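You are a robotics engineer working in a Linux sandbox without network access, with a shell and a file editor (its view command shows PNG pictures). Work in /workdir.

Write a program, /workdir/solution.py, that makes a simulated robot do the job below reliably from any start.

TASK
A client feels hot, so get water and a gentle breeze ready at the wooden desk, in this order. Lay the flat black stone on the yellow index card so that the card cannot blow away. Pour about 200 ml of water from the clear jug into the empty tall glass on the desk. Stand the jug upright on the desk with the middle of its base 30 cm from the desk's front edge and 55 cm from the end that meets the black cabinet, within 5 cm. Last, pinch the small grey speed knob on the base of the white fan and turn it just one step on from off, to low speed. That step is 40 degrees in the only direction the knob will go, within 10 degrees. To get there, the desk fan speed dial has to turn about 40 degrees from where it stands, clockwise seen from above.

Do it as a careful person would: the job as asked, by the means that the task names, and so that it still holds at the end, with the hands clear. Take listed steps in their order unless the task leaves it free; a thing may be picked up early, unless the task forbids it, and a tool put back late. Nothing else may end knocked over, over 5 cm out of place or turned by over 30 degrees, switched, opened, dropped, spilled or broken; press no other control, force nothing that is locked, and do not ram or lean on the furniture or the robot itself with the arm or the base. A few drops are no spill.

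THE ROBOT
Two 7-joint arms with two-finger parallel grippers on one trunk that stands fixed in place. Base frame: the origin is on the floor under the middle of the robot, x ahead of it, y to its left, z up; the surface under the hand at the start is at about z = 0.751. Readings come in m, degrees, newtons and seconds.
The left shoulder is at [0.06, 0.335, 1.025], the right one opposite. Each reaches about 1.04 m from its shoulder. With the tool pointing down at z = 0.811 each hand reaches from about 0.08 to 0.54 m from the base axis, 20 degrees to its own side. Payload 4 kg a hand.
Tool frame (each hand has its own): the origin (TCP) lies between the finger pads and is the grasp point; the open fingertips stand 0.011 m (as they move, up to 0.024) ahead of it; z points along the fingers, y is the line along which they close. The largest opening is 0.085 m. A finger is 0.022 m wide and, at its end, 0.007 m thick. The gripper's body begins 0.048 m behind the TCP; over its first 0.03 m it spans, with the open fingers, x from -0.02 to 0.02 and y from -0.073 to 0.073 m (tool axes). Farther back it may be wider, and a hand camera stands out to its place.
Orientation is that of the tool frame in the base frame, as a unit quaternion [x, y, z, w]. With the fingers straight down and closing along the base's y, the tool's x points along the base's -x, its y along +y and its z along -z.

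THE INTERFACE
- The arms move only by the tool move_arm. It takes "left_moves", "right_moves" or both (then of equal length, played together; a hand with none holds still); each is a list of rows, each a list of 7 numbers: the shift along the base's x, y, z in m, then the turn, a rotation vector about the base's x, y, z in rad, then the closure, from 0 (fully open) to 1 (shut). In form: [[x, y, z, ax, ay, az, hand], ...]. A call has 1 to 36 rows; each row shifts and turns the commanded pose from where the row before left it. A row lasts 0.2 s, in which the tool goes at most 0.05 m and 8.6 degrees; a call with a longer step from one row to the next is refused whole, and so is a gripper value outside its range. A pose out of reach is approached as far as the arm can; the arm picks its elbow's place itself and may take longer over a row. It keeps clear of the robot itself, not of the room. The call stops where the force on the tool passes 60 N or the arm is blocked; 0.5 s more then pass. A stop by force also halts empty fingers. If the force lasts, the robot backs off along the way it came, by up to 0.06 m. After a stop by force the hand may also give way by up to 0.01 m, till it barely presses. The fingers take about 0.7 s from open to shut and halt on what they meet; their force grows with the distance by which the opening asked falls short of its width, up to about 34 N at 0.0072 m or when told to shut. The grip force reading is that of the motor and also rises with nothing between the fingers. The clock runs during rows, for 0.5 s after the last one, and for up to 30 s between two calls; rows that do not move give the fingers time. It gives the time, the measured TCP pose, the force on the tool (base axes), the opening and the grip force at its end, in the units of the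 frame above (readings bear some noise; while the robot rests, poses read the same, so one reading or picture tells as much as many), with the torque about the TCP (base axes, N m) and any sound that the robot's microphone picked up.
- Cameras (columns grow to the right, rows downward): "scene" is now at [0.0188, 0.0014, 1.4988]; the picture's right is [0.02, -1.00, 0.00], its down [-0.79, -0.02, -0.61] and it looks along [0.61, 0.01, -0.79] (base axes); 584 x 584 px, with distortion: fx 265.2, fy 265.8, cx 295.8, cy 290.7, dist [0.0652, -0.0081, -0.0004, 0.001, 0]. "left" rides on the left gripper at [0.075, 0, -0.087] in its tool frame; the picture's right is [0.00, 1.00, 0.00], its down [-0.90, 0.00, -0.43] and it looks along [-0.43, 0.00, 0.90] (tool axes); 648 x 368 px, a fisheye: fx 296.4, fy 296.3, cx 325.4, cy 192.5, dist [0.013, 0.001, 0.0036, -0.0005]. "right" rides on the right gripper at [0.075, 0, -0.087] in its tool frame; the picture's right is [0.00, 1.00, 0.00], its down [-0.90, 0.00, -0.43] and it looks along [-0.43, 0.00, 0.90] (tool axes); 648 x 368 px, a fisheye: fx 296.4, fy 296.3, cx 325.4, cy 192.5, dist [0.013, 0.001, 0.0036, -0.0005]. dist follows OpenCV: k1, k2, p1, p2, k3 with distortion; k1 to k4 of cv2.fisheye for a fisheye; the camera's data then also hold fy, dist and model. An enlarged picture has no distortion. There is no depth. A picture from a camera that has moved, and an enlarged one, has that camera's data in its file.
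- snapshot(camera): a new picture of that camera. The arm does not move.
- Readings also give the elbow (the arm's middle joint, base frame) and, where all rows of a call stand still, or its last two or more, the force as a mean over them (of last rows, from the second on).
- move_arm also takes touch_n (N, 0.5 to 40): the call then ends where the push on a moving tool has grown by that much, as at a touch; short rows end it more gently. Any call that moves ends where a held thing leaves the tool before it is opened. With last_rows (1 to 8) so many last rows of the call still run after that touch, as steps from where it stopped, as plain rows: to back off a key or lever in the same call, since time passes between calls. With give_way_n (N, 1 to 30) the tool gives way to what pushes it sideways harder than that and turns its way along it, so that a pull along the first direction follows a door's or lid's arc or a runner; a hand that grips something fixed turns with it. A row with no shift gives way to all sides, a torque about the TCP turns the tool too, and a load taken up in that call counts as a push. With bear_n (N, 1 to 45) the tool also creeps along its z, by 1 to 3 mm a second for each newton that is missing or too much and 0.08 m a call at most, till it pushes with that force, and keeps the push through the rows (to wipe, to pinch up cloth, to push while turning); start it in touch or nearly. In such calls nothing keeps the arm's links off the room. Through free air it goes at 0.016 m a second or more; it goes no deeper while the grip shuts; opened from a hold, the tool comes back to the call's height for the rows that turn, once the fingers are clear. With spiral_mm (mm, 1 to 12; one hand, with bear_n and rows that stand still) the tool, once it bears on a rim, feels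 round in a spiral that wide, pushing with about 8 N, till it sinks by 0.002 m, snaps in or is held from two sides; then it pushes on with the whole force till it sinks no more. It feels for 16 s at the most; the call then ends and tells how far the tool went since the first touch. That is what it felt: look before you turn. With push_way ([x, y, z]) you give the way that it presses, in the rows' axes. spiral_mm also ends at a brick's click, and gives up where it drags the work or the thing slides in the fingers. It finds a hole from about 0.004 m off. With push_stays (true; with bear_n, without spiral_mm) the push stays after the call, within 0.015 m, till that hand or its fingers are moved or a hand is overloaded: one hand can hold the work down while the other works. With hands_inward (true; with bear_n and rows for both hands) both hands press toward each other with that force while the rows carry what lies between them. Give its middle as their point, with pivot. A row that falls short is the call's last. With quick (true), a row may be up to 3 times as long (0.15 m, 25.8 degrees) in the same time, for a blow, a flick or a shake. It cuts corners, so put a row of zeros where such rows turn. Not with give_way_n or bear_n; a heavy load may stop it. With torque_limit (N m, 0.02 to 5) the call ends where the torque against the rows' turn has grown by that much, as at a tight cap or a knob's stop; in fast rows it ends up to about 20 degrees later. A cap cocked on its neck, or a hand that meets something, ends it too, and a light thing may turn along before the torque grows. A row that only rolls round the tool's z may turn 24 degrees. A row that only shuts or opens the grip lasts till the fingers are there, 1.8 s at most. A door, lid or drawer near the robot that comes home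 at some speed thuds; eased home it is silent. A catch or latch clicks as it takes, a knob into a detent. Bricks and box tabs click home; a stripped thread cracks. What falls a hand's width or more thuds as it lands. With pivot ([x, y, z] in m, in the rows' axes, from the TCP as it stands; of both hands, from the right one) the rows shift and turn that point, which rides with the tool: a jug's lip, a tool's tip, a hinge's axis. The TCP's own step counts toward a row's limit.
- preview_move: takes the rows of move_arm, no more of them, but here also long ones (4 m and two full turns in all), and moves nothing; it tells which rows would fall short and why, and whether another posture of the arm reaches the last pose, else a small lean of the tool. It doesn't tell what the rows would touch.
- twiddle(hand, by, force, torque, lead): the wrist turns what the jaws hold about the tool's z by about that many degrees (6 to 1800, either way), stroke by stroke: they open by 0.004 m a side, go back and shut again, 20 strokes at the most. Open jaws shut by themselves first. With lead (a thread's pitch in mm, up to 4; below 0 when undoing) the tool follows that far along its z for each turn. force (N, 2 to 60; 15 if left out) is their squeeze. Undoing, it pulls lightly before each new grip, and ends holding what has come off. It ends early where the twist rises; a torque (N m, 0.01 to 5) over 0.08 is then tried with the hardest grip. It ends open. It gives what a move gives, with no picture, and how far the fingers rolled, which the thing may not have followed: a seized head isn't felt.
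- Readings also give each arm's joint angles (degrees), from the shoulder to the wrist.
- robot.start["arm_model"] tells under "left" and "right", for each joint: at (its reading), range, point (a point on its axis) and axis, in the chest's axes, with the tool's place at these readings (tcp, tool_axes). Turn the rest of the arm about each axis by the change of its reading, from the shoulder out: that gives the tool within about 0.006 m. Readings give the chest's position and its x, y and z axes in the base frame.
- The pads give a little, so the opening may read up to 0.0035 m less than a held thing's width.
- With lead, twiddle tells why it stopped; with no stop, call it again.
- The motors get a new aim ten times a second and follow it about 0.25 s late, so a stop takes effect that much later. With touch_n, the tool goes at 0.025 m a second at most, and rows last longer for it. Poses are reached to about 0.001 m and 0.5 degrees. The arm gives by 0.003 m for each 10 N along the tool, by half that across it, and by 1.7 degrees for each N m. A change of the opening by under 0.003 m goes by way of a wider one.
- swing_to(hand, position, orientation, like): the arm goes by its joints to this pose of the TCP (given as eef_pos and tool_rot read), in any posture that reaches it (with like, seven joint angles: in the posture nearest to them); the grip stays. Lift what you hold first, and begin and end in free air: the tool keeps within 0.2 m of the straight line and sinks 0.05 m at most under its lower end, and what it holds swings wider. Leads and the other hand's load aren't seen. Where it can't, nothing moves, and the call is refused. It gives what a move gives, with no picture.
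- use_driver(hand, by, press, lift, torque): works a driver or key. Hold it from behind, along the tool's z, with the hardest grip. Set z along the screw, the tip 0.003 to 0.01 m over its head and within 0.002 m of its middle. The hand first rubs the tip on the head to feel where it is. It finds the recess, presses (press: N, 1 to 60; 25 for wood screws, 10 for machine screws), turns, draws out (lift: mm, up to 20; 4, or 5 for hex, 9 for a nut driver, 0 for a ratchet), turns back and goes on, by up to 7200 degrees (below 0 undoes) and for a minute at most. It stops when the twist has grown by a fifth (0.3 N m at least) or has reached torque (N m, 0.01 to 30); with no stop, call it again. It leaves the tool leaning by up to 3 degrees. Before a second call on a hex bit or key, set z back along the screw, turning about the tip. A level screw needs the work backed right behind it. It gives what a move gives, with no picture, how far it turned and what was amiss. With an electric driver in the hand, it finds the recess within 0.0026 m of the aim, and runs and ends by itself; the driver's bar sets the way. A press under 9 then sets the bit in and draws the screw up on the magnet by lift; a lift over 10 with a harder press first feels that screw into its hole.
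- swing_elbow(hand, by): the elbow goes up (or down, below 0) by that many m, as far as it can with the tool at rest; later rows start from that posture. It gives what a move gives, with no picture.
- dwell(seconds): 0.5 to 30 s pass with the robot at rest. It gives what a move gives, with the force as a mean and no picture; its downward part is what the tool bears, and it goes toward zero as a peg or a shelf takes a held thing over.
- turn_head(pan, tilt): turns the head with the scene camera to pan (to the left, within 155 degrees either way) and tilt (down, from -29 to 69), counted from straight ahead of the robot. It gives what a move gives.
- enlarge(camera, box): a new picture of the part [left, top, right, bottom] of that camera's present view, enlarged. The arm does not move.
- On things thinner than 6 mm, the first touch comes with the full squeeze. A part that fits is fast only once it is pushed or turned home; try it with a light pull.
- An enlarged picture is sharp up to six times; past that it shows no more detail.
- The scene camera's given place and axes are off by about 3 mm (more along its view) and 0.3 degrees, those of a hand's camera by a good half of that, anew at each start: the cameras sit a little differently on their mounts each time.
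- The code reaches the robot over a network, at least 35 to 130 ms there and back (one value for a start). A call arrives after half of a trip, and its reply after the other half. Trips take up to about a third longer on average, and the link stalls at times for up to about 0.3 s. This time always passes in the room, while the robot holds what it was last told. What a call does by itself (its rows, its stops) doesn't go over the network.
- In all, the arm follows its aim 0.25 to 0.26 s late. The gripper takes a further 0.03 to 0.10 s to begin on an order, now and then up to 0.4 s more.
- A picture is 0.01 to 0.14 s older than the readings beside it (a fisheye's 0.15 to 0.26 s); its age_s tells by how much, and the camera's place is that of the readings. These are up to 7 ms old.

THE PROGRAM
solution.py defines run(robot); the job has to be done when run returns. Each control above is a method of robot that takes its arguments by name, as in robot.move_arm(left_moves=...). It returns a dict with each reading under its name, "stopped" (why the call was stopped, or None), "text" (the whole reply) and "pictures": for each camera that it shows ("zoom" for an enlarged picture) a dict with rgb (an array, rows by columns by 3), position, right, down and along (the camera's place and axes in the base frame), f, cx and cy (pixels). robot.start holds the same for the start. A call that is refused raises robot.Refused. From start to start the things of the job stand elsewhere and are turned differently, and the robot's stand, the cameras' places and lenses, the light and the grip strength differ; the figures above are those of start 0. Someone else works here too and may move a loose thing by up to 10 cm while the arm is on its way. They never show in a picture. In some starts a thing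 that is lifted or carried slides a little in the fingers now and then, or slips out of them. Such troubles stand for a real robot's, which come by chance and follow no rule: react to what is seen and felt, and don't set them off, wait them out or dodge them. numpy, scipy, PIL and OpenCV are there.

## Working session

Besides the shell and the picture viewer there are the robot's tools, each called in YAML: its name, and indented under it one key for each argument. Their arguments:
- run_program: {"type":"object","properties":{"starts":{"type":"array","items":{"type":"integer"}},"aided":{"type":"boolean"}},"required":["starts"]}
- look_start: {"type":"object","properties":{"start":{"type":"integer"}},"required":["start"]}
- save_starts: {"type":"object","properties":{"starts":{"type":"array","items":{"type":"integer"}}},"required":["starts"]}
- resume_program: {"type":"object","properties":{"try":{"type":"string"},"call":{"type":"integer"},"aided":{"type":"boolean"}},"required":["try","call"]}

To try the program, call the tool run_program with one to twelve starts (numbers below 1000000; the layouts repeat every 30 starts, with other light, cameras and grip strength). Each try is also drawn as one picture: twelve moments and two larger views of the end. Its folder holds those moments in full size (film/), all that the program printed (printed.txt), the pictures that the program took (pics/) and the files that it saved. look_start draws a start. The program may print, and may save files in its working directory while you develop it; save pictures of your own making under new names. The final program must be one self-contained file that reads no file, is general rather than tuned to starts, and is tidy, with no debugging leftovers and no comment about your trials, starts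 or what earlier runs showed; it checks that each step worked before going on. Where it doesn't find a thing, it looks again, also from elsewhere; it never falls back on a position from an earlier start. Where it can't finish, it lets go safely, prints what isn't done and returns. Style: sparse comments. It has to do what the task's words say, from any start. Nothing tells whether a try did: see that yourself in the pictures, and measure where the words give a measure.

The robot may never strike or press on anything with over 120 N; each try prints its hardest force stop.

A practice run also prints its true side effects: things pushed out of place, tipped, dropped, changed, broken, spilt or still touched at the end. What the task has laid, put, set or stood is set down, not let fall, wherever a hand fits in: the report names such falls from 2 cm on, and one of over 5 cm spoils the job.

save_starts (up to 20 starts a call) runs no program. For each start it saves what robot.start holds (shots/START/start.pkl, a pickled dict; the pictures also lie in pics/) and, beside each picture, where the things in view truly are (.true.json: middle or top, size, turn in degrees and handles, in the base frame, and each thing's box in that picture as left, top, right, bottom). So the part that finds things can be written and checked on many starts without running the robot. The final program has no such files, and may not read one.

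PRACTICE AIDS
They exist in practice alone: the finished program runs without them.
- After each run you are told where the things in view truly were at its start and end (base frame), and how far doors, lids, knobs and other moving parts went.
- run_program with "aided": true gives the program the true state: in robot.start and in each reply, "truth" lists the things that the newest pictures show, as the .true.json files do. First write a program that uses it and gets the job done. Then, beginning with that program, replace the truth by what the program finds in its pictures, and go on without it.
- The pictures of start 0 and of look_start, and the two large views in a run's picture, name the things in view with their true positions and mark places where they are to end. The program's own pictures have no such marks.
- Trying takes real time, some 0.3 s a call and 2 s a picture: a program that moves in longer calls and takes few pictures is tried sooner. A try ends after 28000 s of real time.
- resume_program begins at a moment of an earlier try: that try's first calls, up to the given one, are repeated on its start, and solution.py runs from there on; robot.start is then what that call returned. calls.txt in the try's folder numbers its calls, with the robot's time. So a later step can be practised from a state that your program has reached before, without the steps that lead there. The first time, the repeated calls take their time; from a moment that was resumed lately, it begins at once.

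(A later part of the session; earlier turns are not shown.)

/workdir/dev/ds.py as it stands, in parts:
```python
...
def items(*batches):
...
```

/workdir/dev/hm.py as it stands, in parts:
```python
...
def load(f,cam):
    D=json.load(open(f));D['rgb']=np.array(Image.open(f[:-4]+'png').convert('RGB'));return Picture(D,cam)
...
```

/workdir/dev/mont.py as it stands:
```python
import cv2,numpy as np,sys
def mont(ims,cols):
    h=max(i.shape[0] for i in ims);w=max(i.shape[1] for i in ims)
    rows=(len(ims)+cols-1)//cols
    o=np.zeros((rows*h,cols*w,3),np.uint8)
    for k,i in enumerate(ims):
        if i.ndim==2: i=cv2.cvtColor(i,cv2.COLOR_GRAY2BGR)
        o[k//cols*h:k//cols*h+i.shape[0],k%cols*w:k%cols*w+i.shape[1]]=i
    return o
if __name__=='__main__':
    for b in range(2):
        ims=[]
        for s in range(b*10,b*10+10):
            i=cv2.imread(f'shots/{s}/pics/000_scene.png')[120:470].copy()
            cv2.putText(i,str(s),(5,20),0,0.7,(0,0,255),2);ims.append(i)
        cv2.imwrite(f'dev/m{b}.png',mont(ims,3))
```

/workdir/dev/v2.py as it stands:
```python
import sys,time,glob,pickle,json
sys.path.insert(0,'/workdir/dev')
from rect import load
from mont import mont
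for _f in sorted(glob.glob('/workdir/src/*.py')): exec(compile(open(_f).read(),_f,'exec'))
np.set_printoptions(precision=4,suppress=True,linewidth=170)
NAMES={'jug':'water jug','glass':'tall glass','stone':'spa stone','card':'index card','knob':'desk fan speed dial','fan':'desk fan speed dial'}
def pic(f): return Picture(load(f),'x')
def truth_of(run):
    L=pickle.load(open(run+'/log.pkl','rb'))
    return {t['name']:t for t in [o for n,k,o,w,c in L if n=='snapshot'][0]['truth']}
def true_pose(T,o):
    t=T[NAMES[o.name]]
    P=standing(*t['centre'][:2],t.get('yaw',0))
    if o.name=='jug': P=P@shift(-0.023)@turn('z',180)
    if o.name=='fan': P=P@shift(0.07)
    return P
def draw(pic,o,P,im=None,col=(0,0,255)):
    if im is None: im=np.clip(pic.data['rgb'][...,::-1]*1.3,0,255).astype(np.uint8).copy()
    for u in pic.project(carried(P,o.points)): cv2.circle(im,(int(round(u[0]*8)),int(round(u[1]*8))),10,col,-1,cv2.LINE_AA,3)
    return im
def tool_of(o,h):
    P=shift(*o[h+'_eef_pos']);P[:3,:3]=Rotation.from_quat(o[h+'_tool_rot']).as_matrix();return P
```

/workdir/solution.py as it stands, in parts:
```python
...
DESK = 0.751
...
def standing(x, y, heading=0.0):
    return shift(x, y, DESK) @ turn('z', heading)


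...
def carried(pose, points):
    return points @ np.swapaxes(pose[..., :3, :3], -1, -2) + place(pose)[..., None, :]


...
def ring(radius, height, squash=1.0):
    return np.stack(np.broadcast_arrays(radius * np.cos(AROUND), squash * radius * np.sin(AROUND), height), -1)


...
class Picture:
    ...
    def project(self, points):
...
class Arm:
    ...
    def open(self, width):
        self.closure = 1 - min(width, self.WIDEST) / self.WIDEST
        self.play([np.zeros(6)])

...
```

run_program:
  starts: [20,21,22,23,24,25,26,27,28,29]
  aided: false

```text
start 20: the program ran to its end; ended at 414 s after 206 calls; force stops 0; side effects: none; picture: runs/026_start20/film.png
truly, at the start (base frame, m): spa stone middle [0.514, 0.121, 0.761], turned 3.0 degrees; index card middle [0.542, 0.256, 0.752], turned 157.0 degrees; water jug middle [0.803, 0.08, 0.856], turned 95.0 degrees; tall glass middle [0.356, -0.267, 0.83], turned 127.0 degrees; desk top [0.77, 0.297, 0.751], turned -90.0 degrees; desk fan speed dial middle [0.815, -0.26, 0.798], turned to 0.0 degrees (shut 0.0, open 120.0); tissue middle [0.61, -0.335, 0.805]; open tissue box middle [0.605, -0.335, 0.786], turned -87.0 degrees; glass coaster middle [0.59, -0.15, 0.755], turned -90.0 degrees
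truly, at the end (base frame, m): spa stone middle [0.541, 0.255, 0.763], turned 24.0 degrees; index card middle [0.542, 0.256, 0.752], turned 157.0 degrees; water jug middle [0.566, 0.06, 0.856], turned 38.0 degrees; tall glass middle [0.356, -0.267, 0.83], turned 127.0 degrees; desk top [0.77, 0.297, 0.751], turned -90.0 degrees; desk fan speed dial middle [0.815, -0.26, 0.798], turned to 42.3 degrees (shut 0.0, open 120.0)
truly, parts that move: desk fan speed dial turns from 0 (shut) to 120 (open) degrees: 0 at the start, 0 to 42.3 on the way, 42.3 at the end; metronome weight slides from -30 (shut) to 28 (open) mm: -0 at the start, -0 to -0 on the way, -0 at the end; metronome catch slides from 0 (shut) to 28 (open) mm: 28 at the start, 28 to 28 on the way, 28 at the end; metronome rod turns from -34 (shut) to 34 (open) degrees: -0 at the start, -0 to -0 on the way, -0 at the end; rating slider slides from 0 (shut) to 200 (open) mm: 140 at the start, 140 to 140 on the way, 140 at the end; winding key turns from 0 (shut) to 360 (open) degrees: 0 at the start, 0 to 0 on the way, 0 at the end; desk fan vanes turns from 0 (shut) to 180 (open) degrees: 0 at the start, 0 to 18051.3 on the way, 18051.3 at the end; dial turns from 0 (shut) to 355 (open) degrees: 0 at the start, 0 to 0 on the way, 0 at the end
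Poured about 206 ml.
All done.

start 21: the program ran to its end; ended at 425 s after 211 calls; force stops 0; side effects: none; picture: runs/026_start21/film.png
truly, at the start (base frame, m): spa stone middle [0.36, 0.145, 0.761], turned -174.0 degrees; index card middle [0.566, 0.154, 0.752], turned -135.0 degrees; water jug middle [0.79, 0.077, 0.856], turned 46.0 degrees; tall glass middle [0.416, -0.16, 0.83], turned -52.0 degrees; desk top [0.72, 0.297, 0.751], turned -90.0 degrees; desk fan speed dial middle [0.765, -0.26, 0.798], turned to 0.0 degrees (shut 0.0, open 120.0); metronome weight middle [0.782, 0.27, 0.898], slid to -0.0 (shut -0.03, open 0.028)
truly, at the end (base frame, m): spa stone middle [0.566, 0.154, 0.763], turned -171.0 degrees; index card middle [0.566, 0.154, 0.752], turned -135.0 degrees; water jug middle [0.514, 0.044, 0.856], turned 17.0 degrees; tall glass middle [0.416, -0.16, 0.83], turned -52.0 degrees; desk top [0.72, 0.297, 0.751], turned -90.0 degrees; desk fan speed dial middle [0.765, -0.26, 0.798], turned to 43.0 degrees (shut 0.0, open 120.0)
truly, parts that move: desk fan speed dial turns from 0 (shut) to 120 (open) degrees: 0 at the start, 0 to 43 on the way, 43 at the end; metronome weight slides from -30 (shut) to 28 (open) mm: -0 at the start, -0 to -0 on the way, -0 at the end; rating slider slides from 0 (shut) to 200 (open) mm: 140 at the start, 140 to 140 on the way, 140 at the end; metronome catch slides from 0 (shut) to 28 (open) mm: 28 at the start, 28 to 28 on the way, 28 at the end; metronome rod turns from -34 (shut) to 34 (open) degrees: -0 at the start, -0 to -0 on the way, -0 at the end; winding key turns from 0 (shut) to 360 (open) degrees: 0 at the start, 0 to 0 on the way, 0 at the end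; desk fan vanes turns from 0 (shut) to 180 (open) degrees: 0 at the start, 0 to 20100.1 on the way, 20100.1 at the end; dial turns from 0 (shut) to 355 (open) degrees: 0 at the start, 0 to 0 on the way, 0 at the end
Poured about 186 ml.
All done.

start 22: the program ran to its end; ended at 444 s after 208 calls; force stops 0; side effects: none; picture: runs/026_start22/film.png
truly, at the start (base frame, m): spa stone middle [0.31, 0.027, 0.761], turned 32.0 degrees; index card middle [0.599, -0.019, 0.752], turned 129.0 degrees; water jug middle [0.914, 0.13, 0.856], turned -2.0 degrees; tall glass middle [0.292, -0.269, 0.83], turned -165.0 degrees; desk top [0.72, 0.297, 0.751], turned -90.0 degrees; desk fan speed dial middle [0.765, -0.26, 0.798], turned to 0.0 degrees (shut 0.0, open 120.0); metronome weight middle [0.782, 0.27, 0.898], slid to -0.0 (shut -0.03, open 0.028)
truly, at the end (base frame, m): spa stone middle [0.6, -0.019, 0.763], turned 59.0 degrees; index card middle [0.599, -0.019, 0.752], turned 129.0 degrees; water jug middle [0.513, 0.066, 0.856], turned 20.0 degrees; tall glass middle [0.292, -0.269, 0.83], turned -165.0 degrees; desk top [0.72, 0.297, 0.751], turned -90.0 degrees; desk fan speed dial middle [0.765, -0.26, 0.798], turned to 42.2 degrees (shut 0.0, open 120.0)
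truly, parts that move: desk fan speed dial turns from 0 (shut) to 120 (open) degrees: 0 at the start, 0 to 42.2 on the way, 42.2 at the end; metronome weight slides from -30 (shut) to 28 (open) mm: -0 at the start, -0 to -0 on the way, -0 at the end; winding key turns from 0 (shut) to 360 (open) degrees: 0 at the start, 0 to 0 on the way, 0 at the end; metronome catch slides from 0 (shut) to 28 (open) mm: 28 at the start, 28 to 28 on the way, 28 at the end; metronome rod turns from -34 (shut) to 34 (open) degrees: -0 at the start, -0 to -0 on the way, -0 at the end; desk fan vanes turns from 0 (shut) to 180 (open) degrees: 0 at the start, 0 to 18380.2 on the way, 18380.2 at the end; dial turns from 0 (shut) to 355 (open) degrees: 0 at the start, 0 to 0 on the way, 0 at the end; rating slider slides from 0 (shut) to 200 (open) mm: 140 at the start, 140 to 140 on the way, 140 at the end
Poured about 193 ml.
All done.

start 23: the program ran to its end; ended at 403 s after 205 calls; force stops 0; side effects: none; picture: runs/026_start23/film.png
truly, at the start (base frame, m): spa stone middle [0.447, 0.105, 0.761], turned 144.0 degrees; index card middle [0.644, 0.159, 0.752], turned -147.0 degrees; water jug middle [0.912, 0.035, 0.856], turned 6.0 degrees; tall glass middle [0.342, 0.029, 0.83], turned -96.0 degrees; desk top [0.77, 0.297, 0.751], turned -90.0 degrees; desk fan speed dial middle [0.815, -0.26, 0.798], turned to 0.0 degrees (shut 0.0, open 120.0); tissue middle [0.61, -0.335, 0.805]; glass coaster middle [0.59, -0.15, 0.755], turned -90.0 degrees
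truly, at the end (base frame, m): spa stone middle [0.642, 0.16, 0.763], turned 169.0 degrees; index card middle [0.644, 0.159, 0.752], turned -147.0 degrees; water jug middle [0.577, 0.057, 0.856], turned 20.0 degrees; tall glass middle [0.342, 0.029, 0.83], turned -96.0 degrees; desk top [0.77, 0.297, 0.751], turned -90.0 degrees; desk fan speed dial middle [0.815, -0.26, 0.798], turned to 42.1 degrees (shut 0.0, open 120.0)
truly, parts that move: desk fan speed dial turns from 0 (shut) to 120 (open) degrees: 0 at the start, 0 to 42.1 on the way, 42.1 at the end; rating slider slides from 0 (shut) to 200 (open) mm: 140 at the start, 140 to 140 on the way, 140 at the end; metronome catch slides from 0 (shut) to 28 (open) mm: 28 at the start, 28 to 28 on the way, 28 at the end; metronome weight slides from -30 (shut) to 28 (open) mm: -0 at the start, -0 to -0 on the way, -0 at the end; metronome rod turns from -34 (shut) to 34 (open) degrees: -0 at the start, -0 to -0 on the way, -0 at the end; winding key turns from 0 (shut) to 360 (open) degrees: 0 at the start, 0 to 0 on the way, 0 at the end; dial turns from 0 (shut) to 355 (open) degrees: 0 at the start, 0 to 0 on the way, 0 at the end; desk fan vanes turns from 0 (shut) to 180 (open) degrees: 0 at the start, 0 to 18633.1 on the way, 18633.1 at the end
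Poured about 208 ml.
All done.

start 24: the program ran to its end; ended at 480 s after 242 calls; force stops 0; side effects: none; picture: runs/026_start24/film.png
truly, at the start (base frame, m): spa stone middle [0.241, 0.138, 0.761], turned 73.0 degrees; index card middle [0.551, 0.104, 0.752], turned -180.0 degrees; water jug middle [0.724, 0.101, 0.856], turned 88.0 degrees; tall glass middle [0.368, -0.232, 0.83], turned 64.0 degrees; desk top [0.72, 0.297, 0.751], turned -90.0 degrees; desk fan speed dial middle [0.765, -0.26, 0.798], turned to 0.0 degrees (shut 0.0, open 120.0); tissue middle [0.56, -0.335, 0.805]; desk fan vanes middle [0.793, -0.26, 1.016], turned to 0.0 degrees (shut 0.0, open 180.0); open tissue box middle [0.555, -0.335, 0.786], turned -87.0 degrees
truly, at the end (base frame, m): spa stone middle [0.572, 0.133, 0.763], turned -25.0 degrees; index card middle [0.58, 0.132, 0.752], turned 177.0 degrees; water jug middle [0.512, 0.047, 0.856], turned 20.0 degrees; tall glass middle [0.368, -0.232, 0.83], turned 64.0 degrees; desk top [0.72, 0.297, 0.751], turned -90.0 degrees; desk fan speed dial middle [0.765, -0.26, 0.798], turned to 43.2 degrees (shut 0.0, open 120.0)
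truly, parts that move: desk fan speed dial turns from 0 (shut) to 120 (open) degrees: 0 at the start, 0 to 43.2 on the way, 43.2 at the end; desk fan vanes turns from 0 (shut) to 180 (open) degrees: 0 at the start, 0 to 20681.8 on the way, 20681.8 at the end; metronome weight slides from -30 (shut) to 28 (open) mm: -0 at the start, -0 to -0 on the way, -0 at the end; metronome catch slides from 0 (shut) to 28 (open) mm: 28 at the start, 28 to 28 on the way, 28 at the end; metronome rod turns from -34 (shut) to 34 (open) degrees: -0 at the start, -0 to -0 on the way, -0 at the end; winding key turns from 0 (shut) to 360 (open) degrees: 0 at the start, 0 to 0 on the way, 0 at the end; rating slider slides from 0 (shut) to 200 (open) mm: 140 at the start, 140 to 140 on the way, 140 at the end; dial turns from 0 (shut) to 355 (open) degrees: 0 at the start, 0 to 0 on the way, 0 at the end
Trouble: the left fingers shut to 14 mm.
Poured about 207 ml.
All done.

start 25: the program ran to its end; ended at 390 s after 180 calls; force stops 0; side effects: none; picture: runs/026_start25/film.png
truly, at the start (base frame, m): spa stone middle [0.452, 0.095, 0.761], turned -72.0 degrees; index card middle [0.575, 0.299, 0.752], turned 10.0 degrees; water jug middle [0.671, 0.023, 0.856], turned 97.0 degrees; tall glass middle [0.303, -0.326, 0.83], turned -138.0 degrees; desk top [0.77, 0.297, 0.751], turned -90.0 degrees; desk fan speed dial middle [0.815, -0.26, 0.798], turned to 0.0 degrees (shut 0.0, open 120.0); tissue middle [0.61, -0.335, 0.805]; open tissue box middle [0.605, -0.335, 0.786], turned -87.0 degrees; glass coaster middle [0.59, -0.15, 0.755], turned -90.0 degrees
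truly, at the end (base frame, m): spa stone middle [0.577, 0.298, 0.763], turned -51.0 degrees; index card middle [0.575, 0.299, 0.752], turned 10.0 degrees; water jug middle [0.567, 0.064, 0.856], turned 39.0 degrees; tall glass middle [0.303, -0.326, 0.83], turned -138.0 degrees; desk top [0.77, 0.297, 0.751], turned -90.0 degrees; desk fan speed dial middle [0.815, -0.26, 0.798], turned to 42.3 degrees (shut 0.0, open 120.0)
truly, parts that move: desk fan speed dial turns from 0 (shut) to 120 (open) degrees: 0 at the start, 0 to 42.3 on the way, 42.3 at the end; metronome catch slides from 0 (shut) to 28 (open) mm: 28 at the start, 28 to 28 on the way, 28 at the end; rating slider slides from 0 (shut) to 200 (open) mm: 140 at the start, 140 to 140 on the way, 140 at the end; metronome weight slides from -30 (shut) to 28 (open) mm: -0 at the start, -0 to -0 on the way, -0 at the end; metronome rod turns from -34 (shut) to 34 (open) degrees: -0 at the start, -0 to -0 on the way, -0 at the end; winding key turns from 0 (shut) to 360 (open) degrees: 0 at the start, 0 to 0 on the way, 0 at the end; desk fan vanes turns from 0 (shut) to 180 (open) degrees: 0 at the start, 0 to 18405.5 on the way, 18405.5 at the end; dial turns from 0 (shut) to 355 (open) degrees: 0 at the start, 0 to 0 on the way, 0 at the end
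Poured about 207 ml.
All done.

start 26: the program ran to its end; ended at 438 s after 221 calls; force stops 0; side effects: none; picture: runs/026_start26/film.png
truly, at the start (base frame, m): spa stone middle [0.456, 0.168, 0.761], turned -78.0 degrees; index card middle [0.649, 0.324, 0.752], turned 17.0 degrees; water jug middle [0.627, 0.033, 0.856], turned -26.0 degrees; tall glass middle [0.335, 0.027, 0.83], turned 164.0 degrees; desk top [0.72, 0.297, 0.751], turned -90.0 degrees; desk fan speed dial middle [0.765, -0.26, 0.798], turned to 0.0 degrees (shut 0.0, open 120.0)
truly, at the end (base frame, m): spa stone middle [0.653, 0.326, 0.763], turned -49.0 degrees; index card middle [0.649, 0.324, 0.752], turned 17.0 degrees; water jug middle [0.518, 0.057, 0.856], turned 39.0 degrees; tall glass middle [0.335, 0.027, 0.83], turned 164.0 degrees; desk top [0.72, 0.297, 0.751], turned -90.0 degrees; desk fan speed dial middle [0.765, -0.26, 0.798], turned to 42.7 degrees (shut 0.0, open 120.0)
truly, parts that move: desk fan speed dial turns from 0 (shut) to 120 (open) degrees: 0 at the start, 0 to 42.7 on the way, 42.7 at the end; metronome weight slides from -30 (shut) to 28 (open) mm: -0 at the start, -0 to -0 on the way, -0 at the end; rating slider slides from 0 (shut) to 200 (open) mm: 140 at the start, 140 to 140 on the way, 140 at the end; metronome catch slides from 0 (shut) to 28 (open) mm: 28 at the start, 28 to 28 on the way, 28 at the end; metronome rod turns from -34 (shut) to 34 (open) degrees: -0 at the start, -0 to -0 on the way, -0 at the end; winding key turns from 0 (shut) to 360 (open) degrees: 0 at the start, 0 to 0 on the way, 0 at the end; dial turns from 0 (shut) to 355 (open) degrees: 0 at the start, 0 to 0 on the way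, 0 at the end; ink pad lid turns from 0 (shut) to 180 (open) degrees: 180 at the start, 180 to 180 on the way, 180 at the end
Poured about 194 ml.
All done.

start 27: the program ran to its end; ended at 419 s after 208 calls; force stops 0; side effects: none; picture: runs/026_start27/film.png
truly, at the start (base frame, m): spa stone middle [0.452, 0.053, 0.761], turned -115.0 degrees; index card middle [0.671, 0.222, 0.752], turned -13.0 degrees; water jug middle [0.762, -0.002, 0.856], turned -40.0 degrees; tall glass middle [0.25, -0.142, 0.83], turned -164.0 degrees; desk top [0.72, 0.297, 0.751], turned -90.0 degrees; desk fan speed dial middle [0.765, -0.26, 0.798], turned to 0.0 degrees (shut 0.0, open 120.0); metronome weight middle [0.782, 0.27, 0.898], slid to -0.0 (shut -0.03, open 0.028)
truly, at the end (base frame, m): spa stone middle [0.669, 0.222, 0.763], turned -121.0 degrees; index card middle [0.671, 0.222, 0.752], turned -13.0 degrees; water jug middle [0.518, 0.058, 0.856], turned 17.0 degrees; tall glass middle [0.25, -0.142, 0.83], turned -164.0 degrees; desk top [0.72, 0.297, 0.751], turned -90.0 degrees; desk fan speed dial middle [0.765, -0.26, 0.798], turned to 42.9 degrees (shut 0.0, open 120.0)
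truly, parts that move: desk fan speed dial turns from 0 (shut) to 120 (open) degrees: 0 at the start, 0 to 42.9 on the way, 42.9 at the end; metronome weight slides from -30 (shut) to 28 (open) mm: -0 at the start, -0 to -0 on the way, -0 at the end; metronome catch slides from 0 (shut) to 28 (open) mm: 28 at the start, 28 to 28 on the way, 28 at the end; metronome rod turns from -34 (shut) to 34 (open) degrees: -0 at the start, -0 to -0 on the way, -0 at the end; winding key turns from 0 (shut) to 360 (open) degrees: 0 at the start, 0 to 0 on the way, 0 at the end; rating slider slides from 0 (shut) to 200 (open) mm: 140 at the start, 140 to 140 on the way, 140 at the end; dial turns from 0 (shut) to 355 (open) degrees: 0 at the start, 0 to 0 on the way, 0 at the end; desk fan vanes turns from 0 (shut) to 180 (open) degrees: 0 at the start, 0 to 18177.8 on the way, 18177.8 at the end
Poured about 199 ml.
All done.

start 28: the program ran to its end; ended at 410 s after 204 calls; force stops 0; side effects: none; picture: runs/026_start28/film.png
truly, at the start (base frame, m): spa stone middle [0.39, 0.206, 0.761], turned 82.0 degrees; index card middle [0.733, 0.295, 0.752], turned 174.0 degrees; water jug middle [0.726, 0.08, 0.856], turned 116.0 degrees; tall glass middle [0.304, -0.223, 0.83], turned 179.0 degrees; desk top [0.77, 0.347, 0.751], turned -90.0 degrees; desk fan speed dial middle [0.815, -0.21, 0.798], turned to 0.0 degrees (shut 0.0, open 120.0); tissue middle [0.61, -0.285, 0.805]; open tissue box middle [0.605, -0.285, 0.786], turned -87.0 degrees; glass coaster middle [0.59, -0.1, 0.755], turned -90.0 degrees; desk fan vanes middle [0.843, -0.21, 1.016], turned to 0.0 degrees (shut 0.0, open 180.0)
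truly, at the end (base frame, m): spa stone middle [0.732, 0.295, 0.763], turned 38.0 degrees; index card middle [0.733, 0.296, 0.752], turned 174.0 degrees; water jug middle [0.565, 0.112, 0.856], turned 37.0 degrees; tall glass middle [0.304, -0.223, 0.83], turned 179.0 degrees; desk top [0.77, 0.347, 0.751], turned -90.0 degrees; desk fan speed dial middle [0.815, -0.21, 0.798], turned to 42.8 degrees (shut 0.0, open 120.0)
truly, parts that move: desk fan speed dial turns from 0 (shut) to 120 (open) degrees: 0 at the start, 0 to 42.8 on the way, 42.8 at the end; desk fan vanes turns from 0 (shut) to 180 (open) degrees: 0 at the start, 0 to 18329.6 on the way, 18329.6 at the end; rating slider slides from 0 (shut) to 200 (open) mm: 140 at the start, 140 to 140 on the way, 140 at the end; metronome catch slides from 0 (shut) to 28 (open) mm: 28 at the start, 28 to 28 on the way, 28 at the end; metronome rod turns from -34 (shut) to 34 (open) degrees: -0 at the start, -0 to -0 on the way, -0 at the end; metronome weight slides from -30 (shut) to 28 (open) mm: -0 at the start, -0 to -0 on the way, -0 at the end; winding key turns from 0 (shut) to 360 (open) degrees: 0 at the start, 0 to 0 on the way, 0 at the end; dial turns from 0 (shut) to 355 (open) degrees: 0 at the start, 0 to 0 on the way, 0 at the end
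Poured about 190 ml.
All done.

start 29: the program ran to its end; ended at 473 s after 222 calls; force stops 0; side effects: none; picture: runs/026_start29/film.png
truly, at the start (base frame, m): spa stone middle [0.314, 0.076, 0.761], turned -178.0 degrees; index card middle [0.545, 0.321, 0.752], turned -104.0 degrees; water jug middle [0.593, 0.084, 0.856], turned -124.0 degrees; tall glass middle [0.286, -0.132, 0.83], turned 26.0 degrees; desk top [0.72, 0.347, 0.751], turned -90.0 degrees; desk fan speed dial middle [0.765, -0.21, 0.798], turned to 0.0 degrees (shut 0.0, open 120.0); metronome weight middle [0.782, 0.32, 0.898], slid to -0.0 (shut -0.03, open 0.028)
truly, at the end (base frame, m): spa stone middle [0.541, 0.321, 0.763], turned -123.0 degrees; index card middle [0.545, 0.321, 0.752], turned -104.0 degrees; water jug middle [0.525, 0.101, 0.856], turned 0.0 degrees; tall glass middle [0.286, -0.132, 0.83], turned 26.0 degrees; desk top [0.72, 0.347, 0.751], turned -90.0 degrees; desk fan speed dial middle [0.765, -0.21, 0.798], turned to 42.5 degrees (shut 0.0, open 120.0)
truly, parts that move: desk fan speed dial turns from 0 (shut) to 120 (open) degrees: 0 at the start, 0 to 42.5 on the way, 42.5 at the end; metronome weight slides from -30 (shut) to 28 (open) mm: -0 at the start, -0 to -0 on the way, -0 at the end; rating slider slides from 0 (shut) to 200 (open) mm: 140 at the start, 140 to 140 on the way, 140 at the end; metronome catch slides from 0 (shut) to 28 (open) mm: 28 at the start, 28 to 28 on the way, 28 at the end; metronome rod turns from -34 (shut) to 34 (open) degrees: -0 at the start, -0 to -0 on the way, -0 at the end; winding key turns from 0 (shut) to 360 (open) degrees: 0 at the start, 0 to 0 on the way, 0 at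 the end; desk fan vanes turns from 0 (shut) to 180 (open) degrees: 0 at the start, 0 to 19594.2 on the way, 19594.2 at the end; dial turns from 0 (shut) to 355 (open) degrees: 0 at the start, 0 to 0 on the way, 0 at the end
Poured about 191 ml.
All done.
```

```bash
cd /workdir; python - <<'E'
import numpy as np
# start, stone end, card start, card end, jug end (x,y,yaw), desk top, knob
R=[(20,(.541,.255),(.542,.256),(.542,.256),(.566,.060,38),(.77,.297),42.3),
(21,(.566,.154),(.566,.154),(.566,.154),(.514,.044,17),(.72,.297),43.0),
(22,(.600,-.019),(.599,-.019),(.599,-.019),(.513,.066,20),(.72,.297),42.2),
(23,(.642,.160),(.644,.159),(.644,.159),(.577,.057,20),(.77,.297),42.1),
(24,(.572,.133),(.551,.104),(.580,.132),(.512,.047,20),(.72,.297),43.2),
(25,(.577,.298),(.575,.299),(.575,.299),(.567,.064,39),(.77,.297),42.3),
(26,(.653,.326),(.649,.324),(.649,.324),(.518,.057,39),(.72,.297),42.7),
(27,(.669,.222),(.671,.222),(.671,.222),(.518,.058,17),(.72,.297),42.9),
(28,(.732,.295),(.733,.295),(.733,.296),(.565,.112,37),(.77,.347),42.8),
(29,(.541,.321),(.545,.321),(.545,.321),(.525,.101,0),(.72,.347),42.5)]
n=np.linalg.norm;A=np.array
for s,st,c0,c1,j,d,k in R:
    goal=A(d)-(.22,.25);ax=A(j[:2])-.023*A([np.cos(np.radians(j[2])),np.sin(np.radians(j[2]))])
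    print(s,'stone-card %.0f mm'%(1e3*n(A(st)-c1)),'card moved %.0f'%(1e3*n(A(c1)-c0)),'jug base off %.0f'%(1e3*n(ax-goal)),'middle off %.0f'%(1e3*n(A(j[:2])-goal)),'knob',k)
E
ls runs/026_start24/film runs/026_start24/pics | tr '\n' ' ' | cut -c1-1600; sed -n 55,95p runs/026_start24/calls.txt | tr '\n' ';' | cut -c1-1200
```

```text
20 stone-card 1 mm card moved 0 jug base off 2 middle off 21 knob 42.3
21 stone-card 0 mm card moved 0 jug base off 13 middle off 14 knob 43.0
22 stone-card 1 mm card moved 0 jug base off 14 middle off 23 knob 42.2
23 stone-card 2 mm card moved 0 jug base off 6 middle off 29 knob 42.1
24 stone-card 8 mm card moved 40 jug base off 12 middle off 12 knob 43.2
25 stone-card 2 mm card moved 0 jug base off 3 middle off 24 knob 42.3
26 stone-card 4 mm card moved 0 jug base off 4 middle off 21 knob 42.7
27 stone-card 2 mm card moved 0 jug base off 6 middle off 21 knob 42.9
28 stone-card 1 mm card moved 1 jug base off 4 middle off 21 knob 42.8
29 stone-card 4 mm card moved 0 jug base off 4 middle off 25 knob 42.5
runs/026_start24/film: 00_0s.png 01_22s.png 02_45s.png 03_72s.png 04_99s.png 05_128s.png 06_164s.png 07_204s.png 08_259s.png 09_326s.png 10_387s.png 11_480s.png  runs/026_start24/pics: 000_left.json 000_left.png 000_right.json 000_right.png 000_scene.json 000_scene.png 008_scene.json 008_scene.png 009_zoom.json 009_zoom.png 010_zoom.json 010_zoom.png 011_zoom.json 011_zoom.png 012_zoom.json 012_zoom.png 013_zoom.json 013_zoom.png 014_zoom.json 014_zoom.png 015_zoom.json 015_zoom.png 016_zoom.json 016_zoom.png 017_zoom.json 017_zoom.png 018_zoom.json 018_zoom.png 019_zoom.json 019_zoom.png 020_zoom.json 020_zoom.png 021_zoom.json 021_zoom.png 022_zoom.json 022_zoom.png 023_zoom.json 023_zoom.png 024_zoom.json 024_zoom.png 025_zoom.json 025_zoom.png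 027_zoom.json 027_zoom.png 028_zoom.json 028_zoom.png 029_zoom.json 029_zoom.png 030_zoom.json 030_zoom.png 031_zoom.json 031_zoom.png 032_zoom.json 032_zoom.png 033_zoom.json 033_zoom.png 034_zoom.json 034_zoom.png 035_zoom.json 035_zoom.png 036_zoom.json 036_zoom.png 037_zoom.json 037_zoom.png 042_left.json 042_left.png 051_left.json 051_left.png 059_left.json 059_left.png 066_left.json 066_left.png 071_zoom.json 071_zoom.png 072_zoom.json 072_zoom.png 078_left.json 078_left.png 105_zoom.json 105_zoom.png 106_zoom.json 106_zoom.png 111_left.json 111_left.png 124_left.json 124_left.png 143_zoom.json 143_zoom.png 144_zoom.json 144_zoom.png 145_zoom.json 145_zoom.png 147_zoom.json 147_zoom.png 152_left.json 152_left.png 164_zoom.json 164_zoom.png 167_zoom.json 167_zoom.png 180_zoom.json 180_zoom.png 183_zoom.json 183_zoom.png 187_z
55 67.0 s move_arm;56 69.0 s move_arm;57 69.1 s snapshot;58 71.6 s move_arm;59 80.5 s swing_to;60 80.6 s enlarge;61 80.8 s enlarge;62 85.7 s move_arm;63 90.7 s swing_to;64 92.9 s move_arm;65 93.0 s snapshot;66 94.0 s move_arm;67 99.0 s move_arm;68 100.6 s move_arm;69 102.4 s move_arm;70 103.4 s move_arm;71 105.0 s move_arm;72 105.7 s move_arm;73 106.5 s move_arm;74 107.8 s move_arm;75 109.2 s move_arm;76 110.2 s move_arm;77 111.6 s move_arm;78 112.5 s move_arm;79 113.9 s move_arm;80 115.3 s move_arm;81 116.6 s move_arm;82 118.2 s move_arm;83 119.6 s move_arm;84 121.1 s move_arm;85 123.1 s move_arm;86 128.0 s swing_to;87 128.0 s enlarge;88 128.2 s enlarge;89 132.2 s move_arm;90 141.7 s swing_to;91 143.9 s move_arm;92 143.9 s snapshot;93 145.0 s move_arm;94 149.9 s move_arm;95 151.6 s move_arm;
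```

View /workdir/runs/026_start24/film.png

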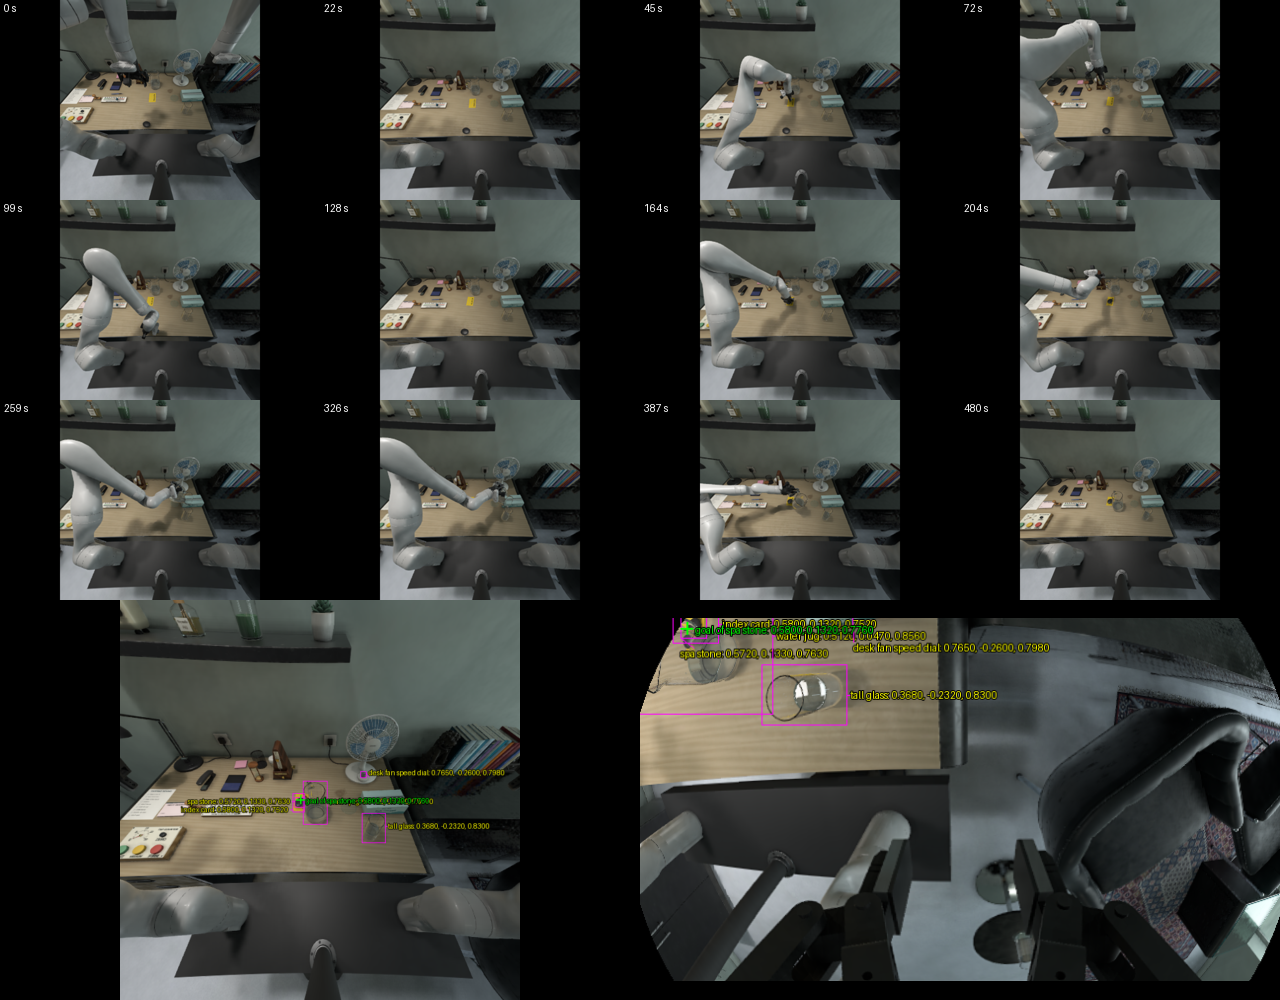

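```bash
cd /workdir/dev; cat > lv.py <<'E'
from v2 import *
from PIL import Image
G={20:(.356,-.267),21:(.416,-.16),22:(.292,-.269),23:(.342,.029),24:(.368,-.232),25:(.303,-.326),26:(.335,.027),27:(.25,-.142),28:(.304,-.223),29:(.286,-.132)}
tiles=[]
for s,g in G.items():
    d=f'/workdir/runs/026_start{s}'
    D=json.load(open(sorted(glob.glob(d+'/pics/0*_scene.json'))[1]))
    im=np.array(Image.open(sorted(glob.glob(d+'/film/11_*.png'))[0]).convert('RGB'));D['rgb']=im;P=Picture(D,'scene')
    k=im.shape[0]/584;c=P.project(np.array([*g,DESK+0.08]))*k;h=int(32*k);x0,y0=int(c[0])-h,int(c[1])-h;z=380/(2*h)
    t=cv2.resize(np.clip(im[y0:y0+2*h,x0:x0+2*h,::-1]*1.25,0,255).astype(np.uint8),(380,380),interpolation=cv2.INTER_CUBIC)
    for hh,col in((0.157,(255,0,0)),(0.080,(0,0,255))):
        for u in P.project(carried(standing(*g),ring(0.031,hh)))[::4]:
            cv2.circle(t,(int(((u[0]+.5)*k-x0)*z),int(((u[1]+.5)*k-y0)*z)),2,col,-1)
    cv2.putText(t,str(s),(5,25),0,0.8,(255,255,255),2);tiles.append(t)
print(im.shape)
cv2.imwrite('/tmp/levels.png',np.vstack([np.hstack(tiles[:5]),np.hstack(tiles[5:])]))
E
python lv.py; cd ..; md5sum solution.py runs/026_start20/solution.py
```

```text
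(400, 640, 3)
d32ca463988d65968daf3e9743a6c37a  solution.py
d32ca463988d65968daf3e9743a6c37a  runs/026_start20/solution.py
```

View /tmp/levels.png

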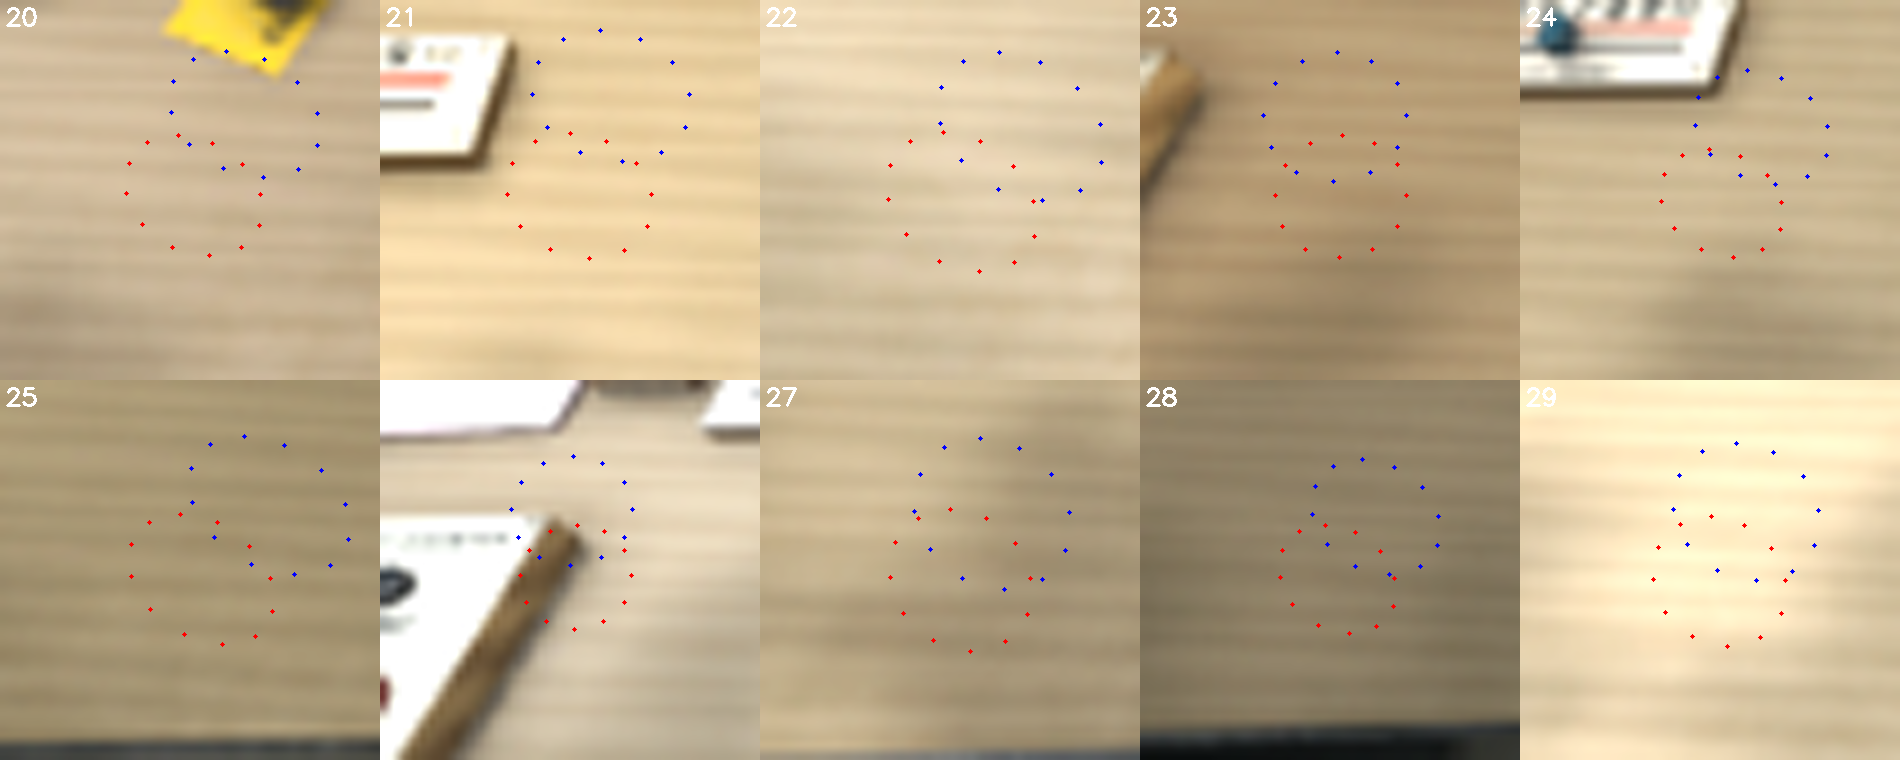

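```bash
cd /workdir/dev; sed -i "s/\.convert('RGB'));D\['rgb'\]/.convert('RGB'))[:,120:520];D['rgb']/" lv.py; python lv.py
```

```text
(400, 400, 3)
```

View /tmp/levels.png

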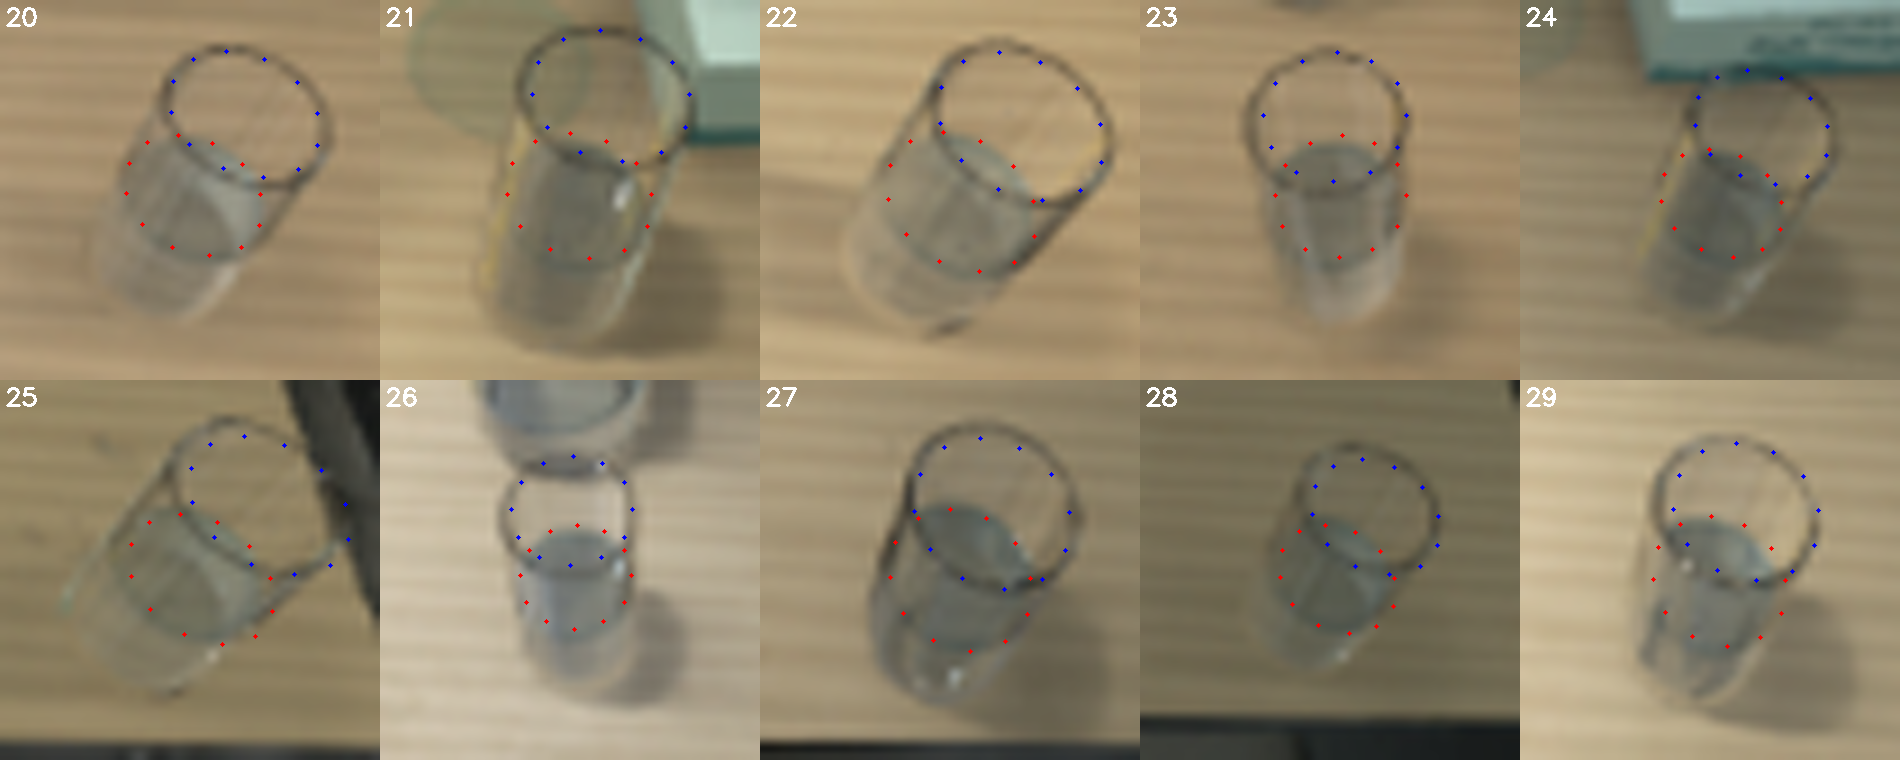

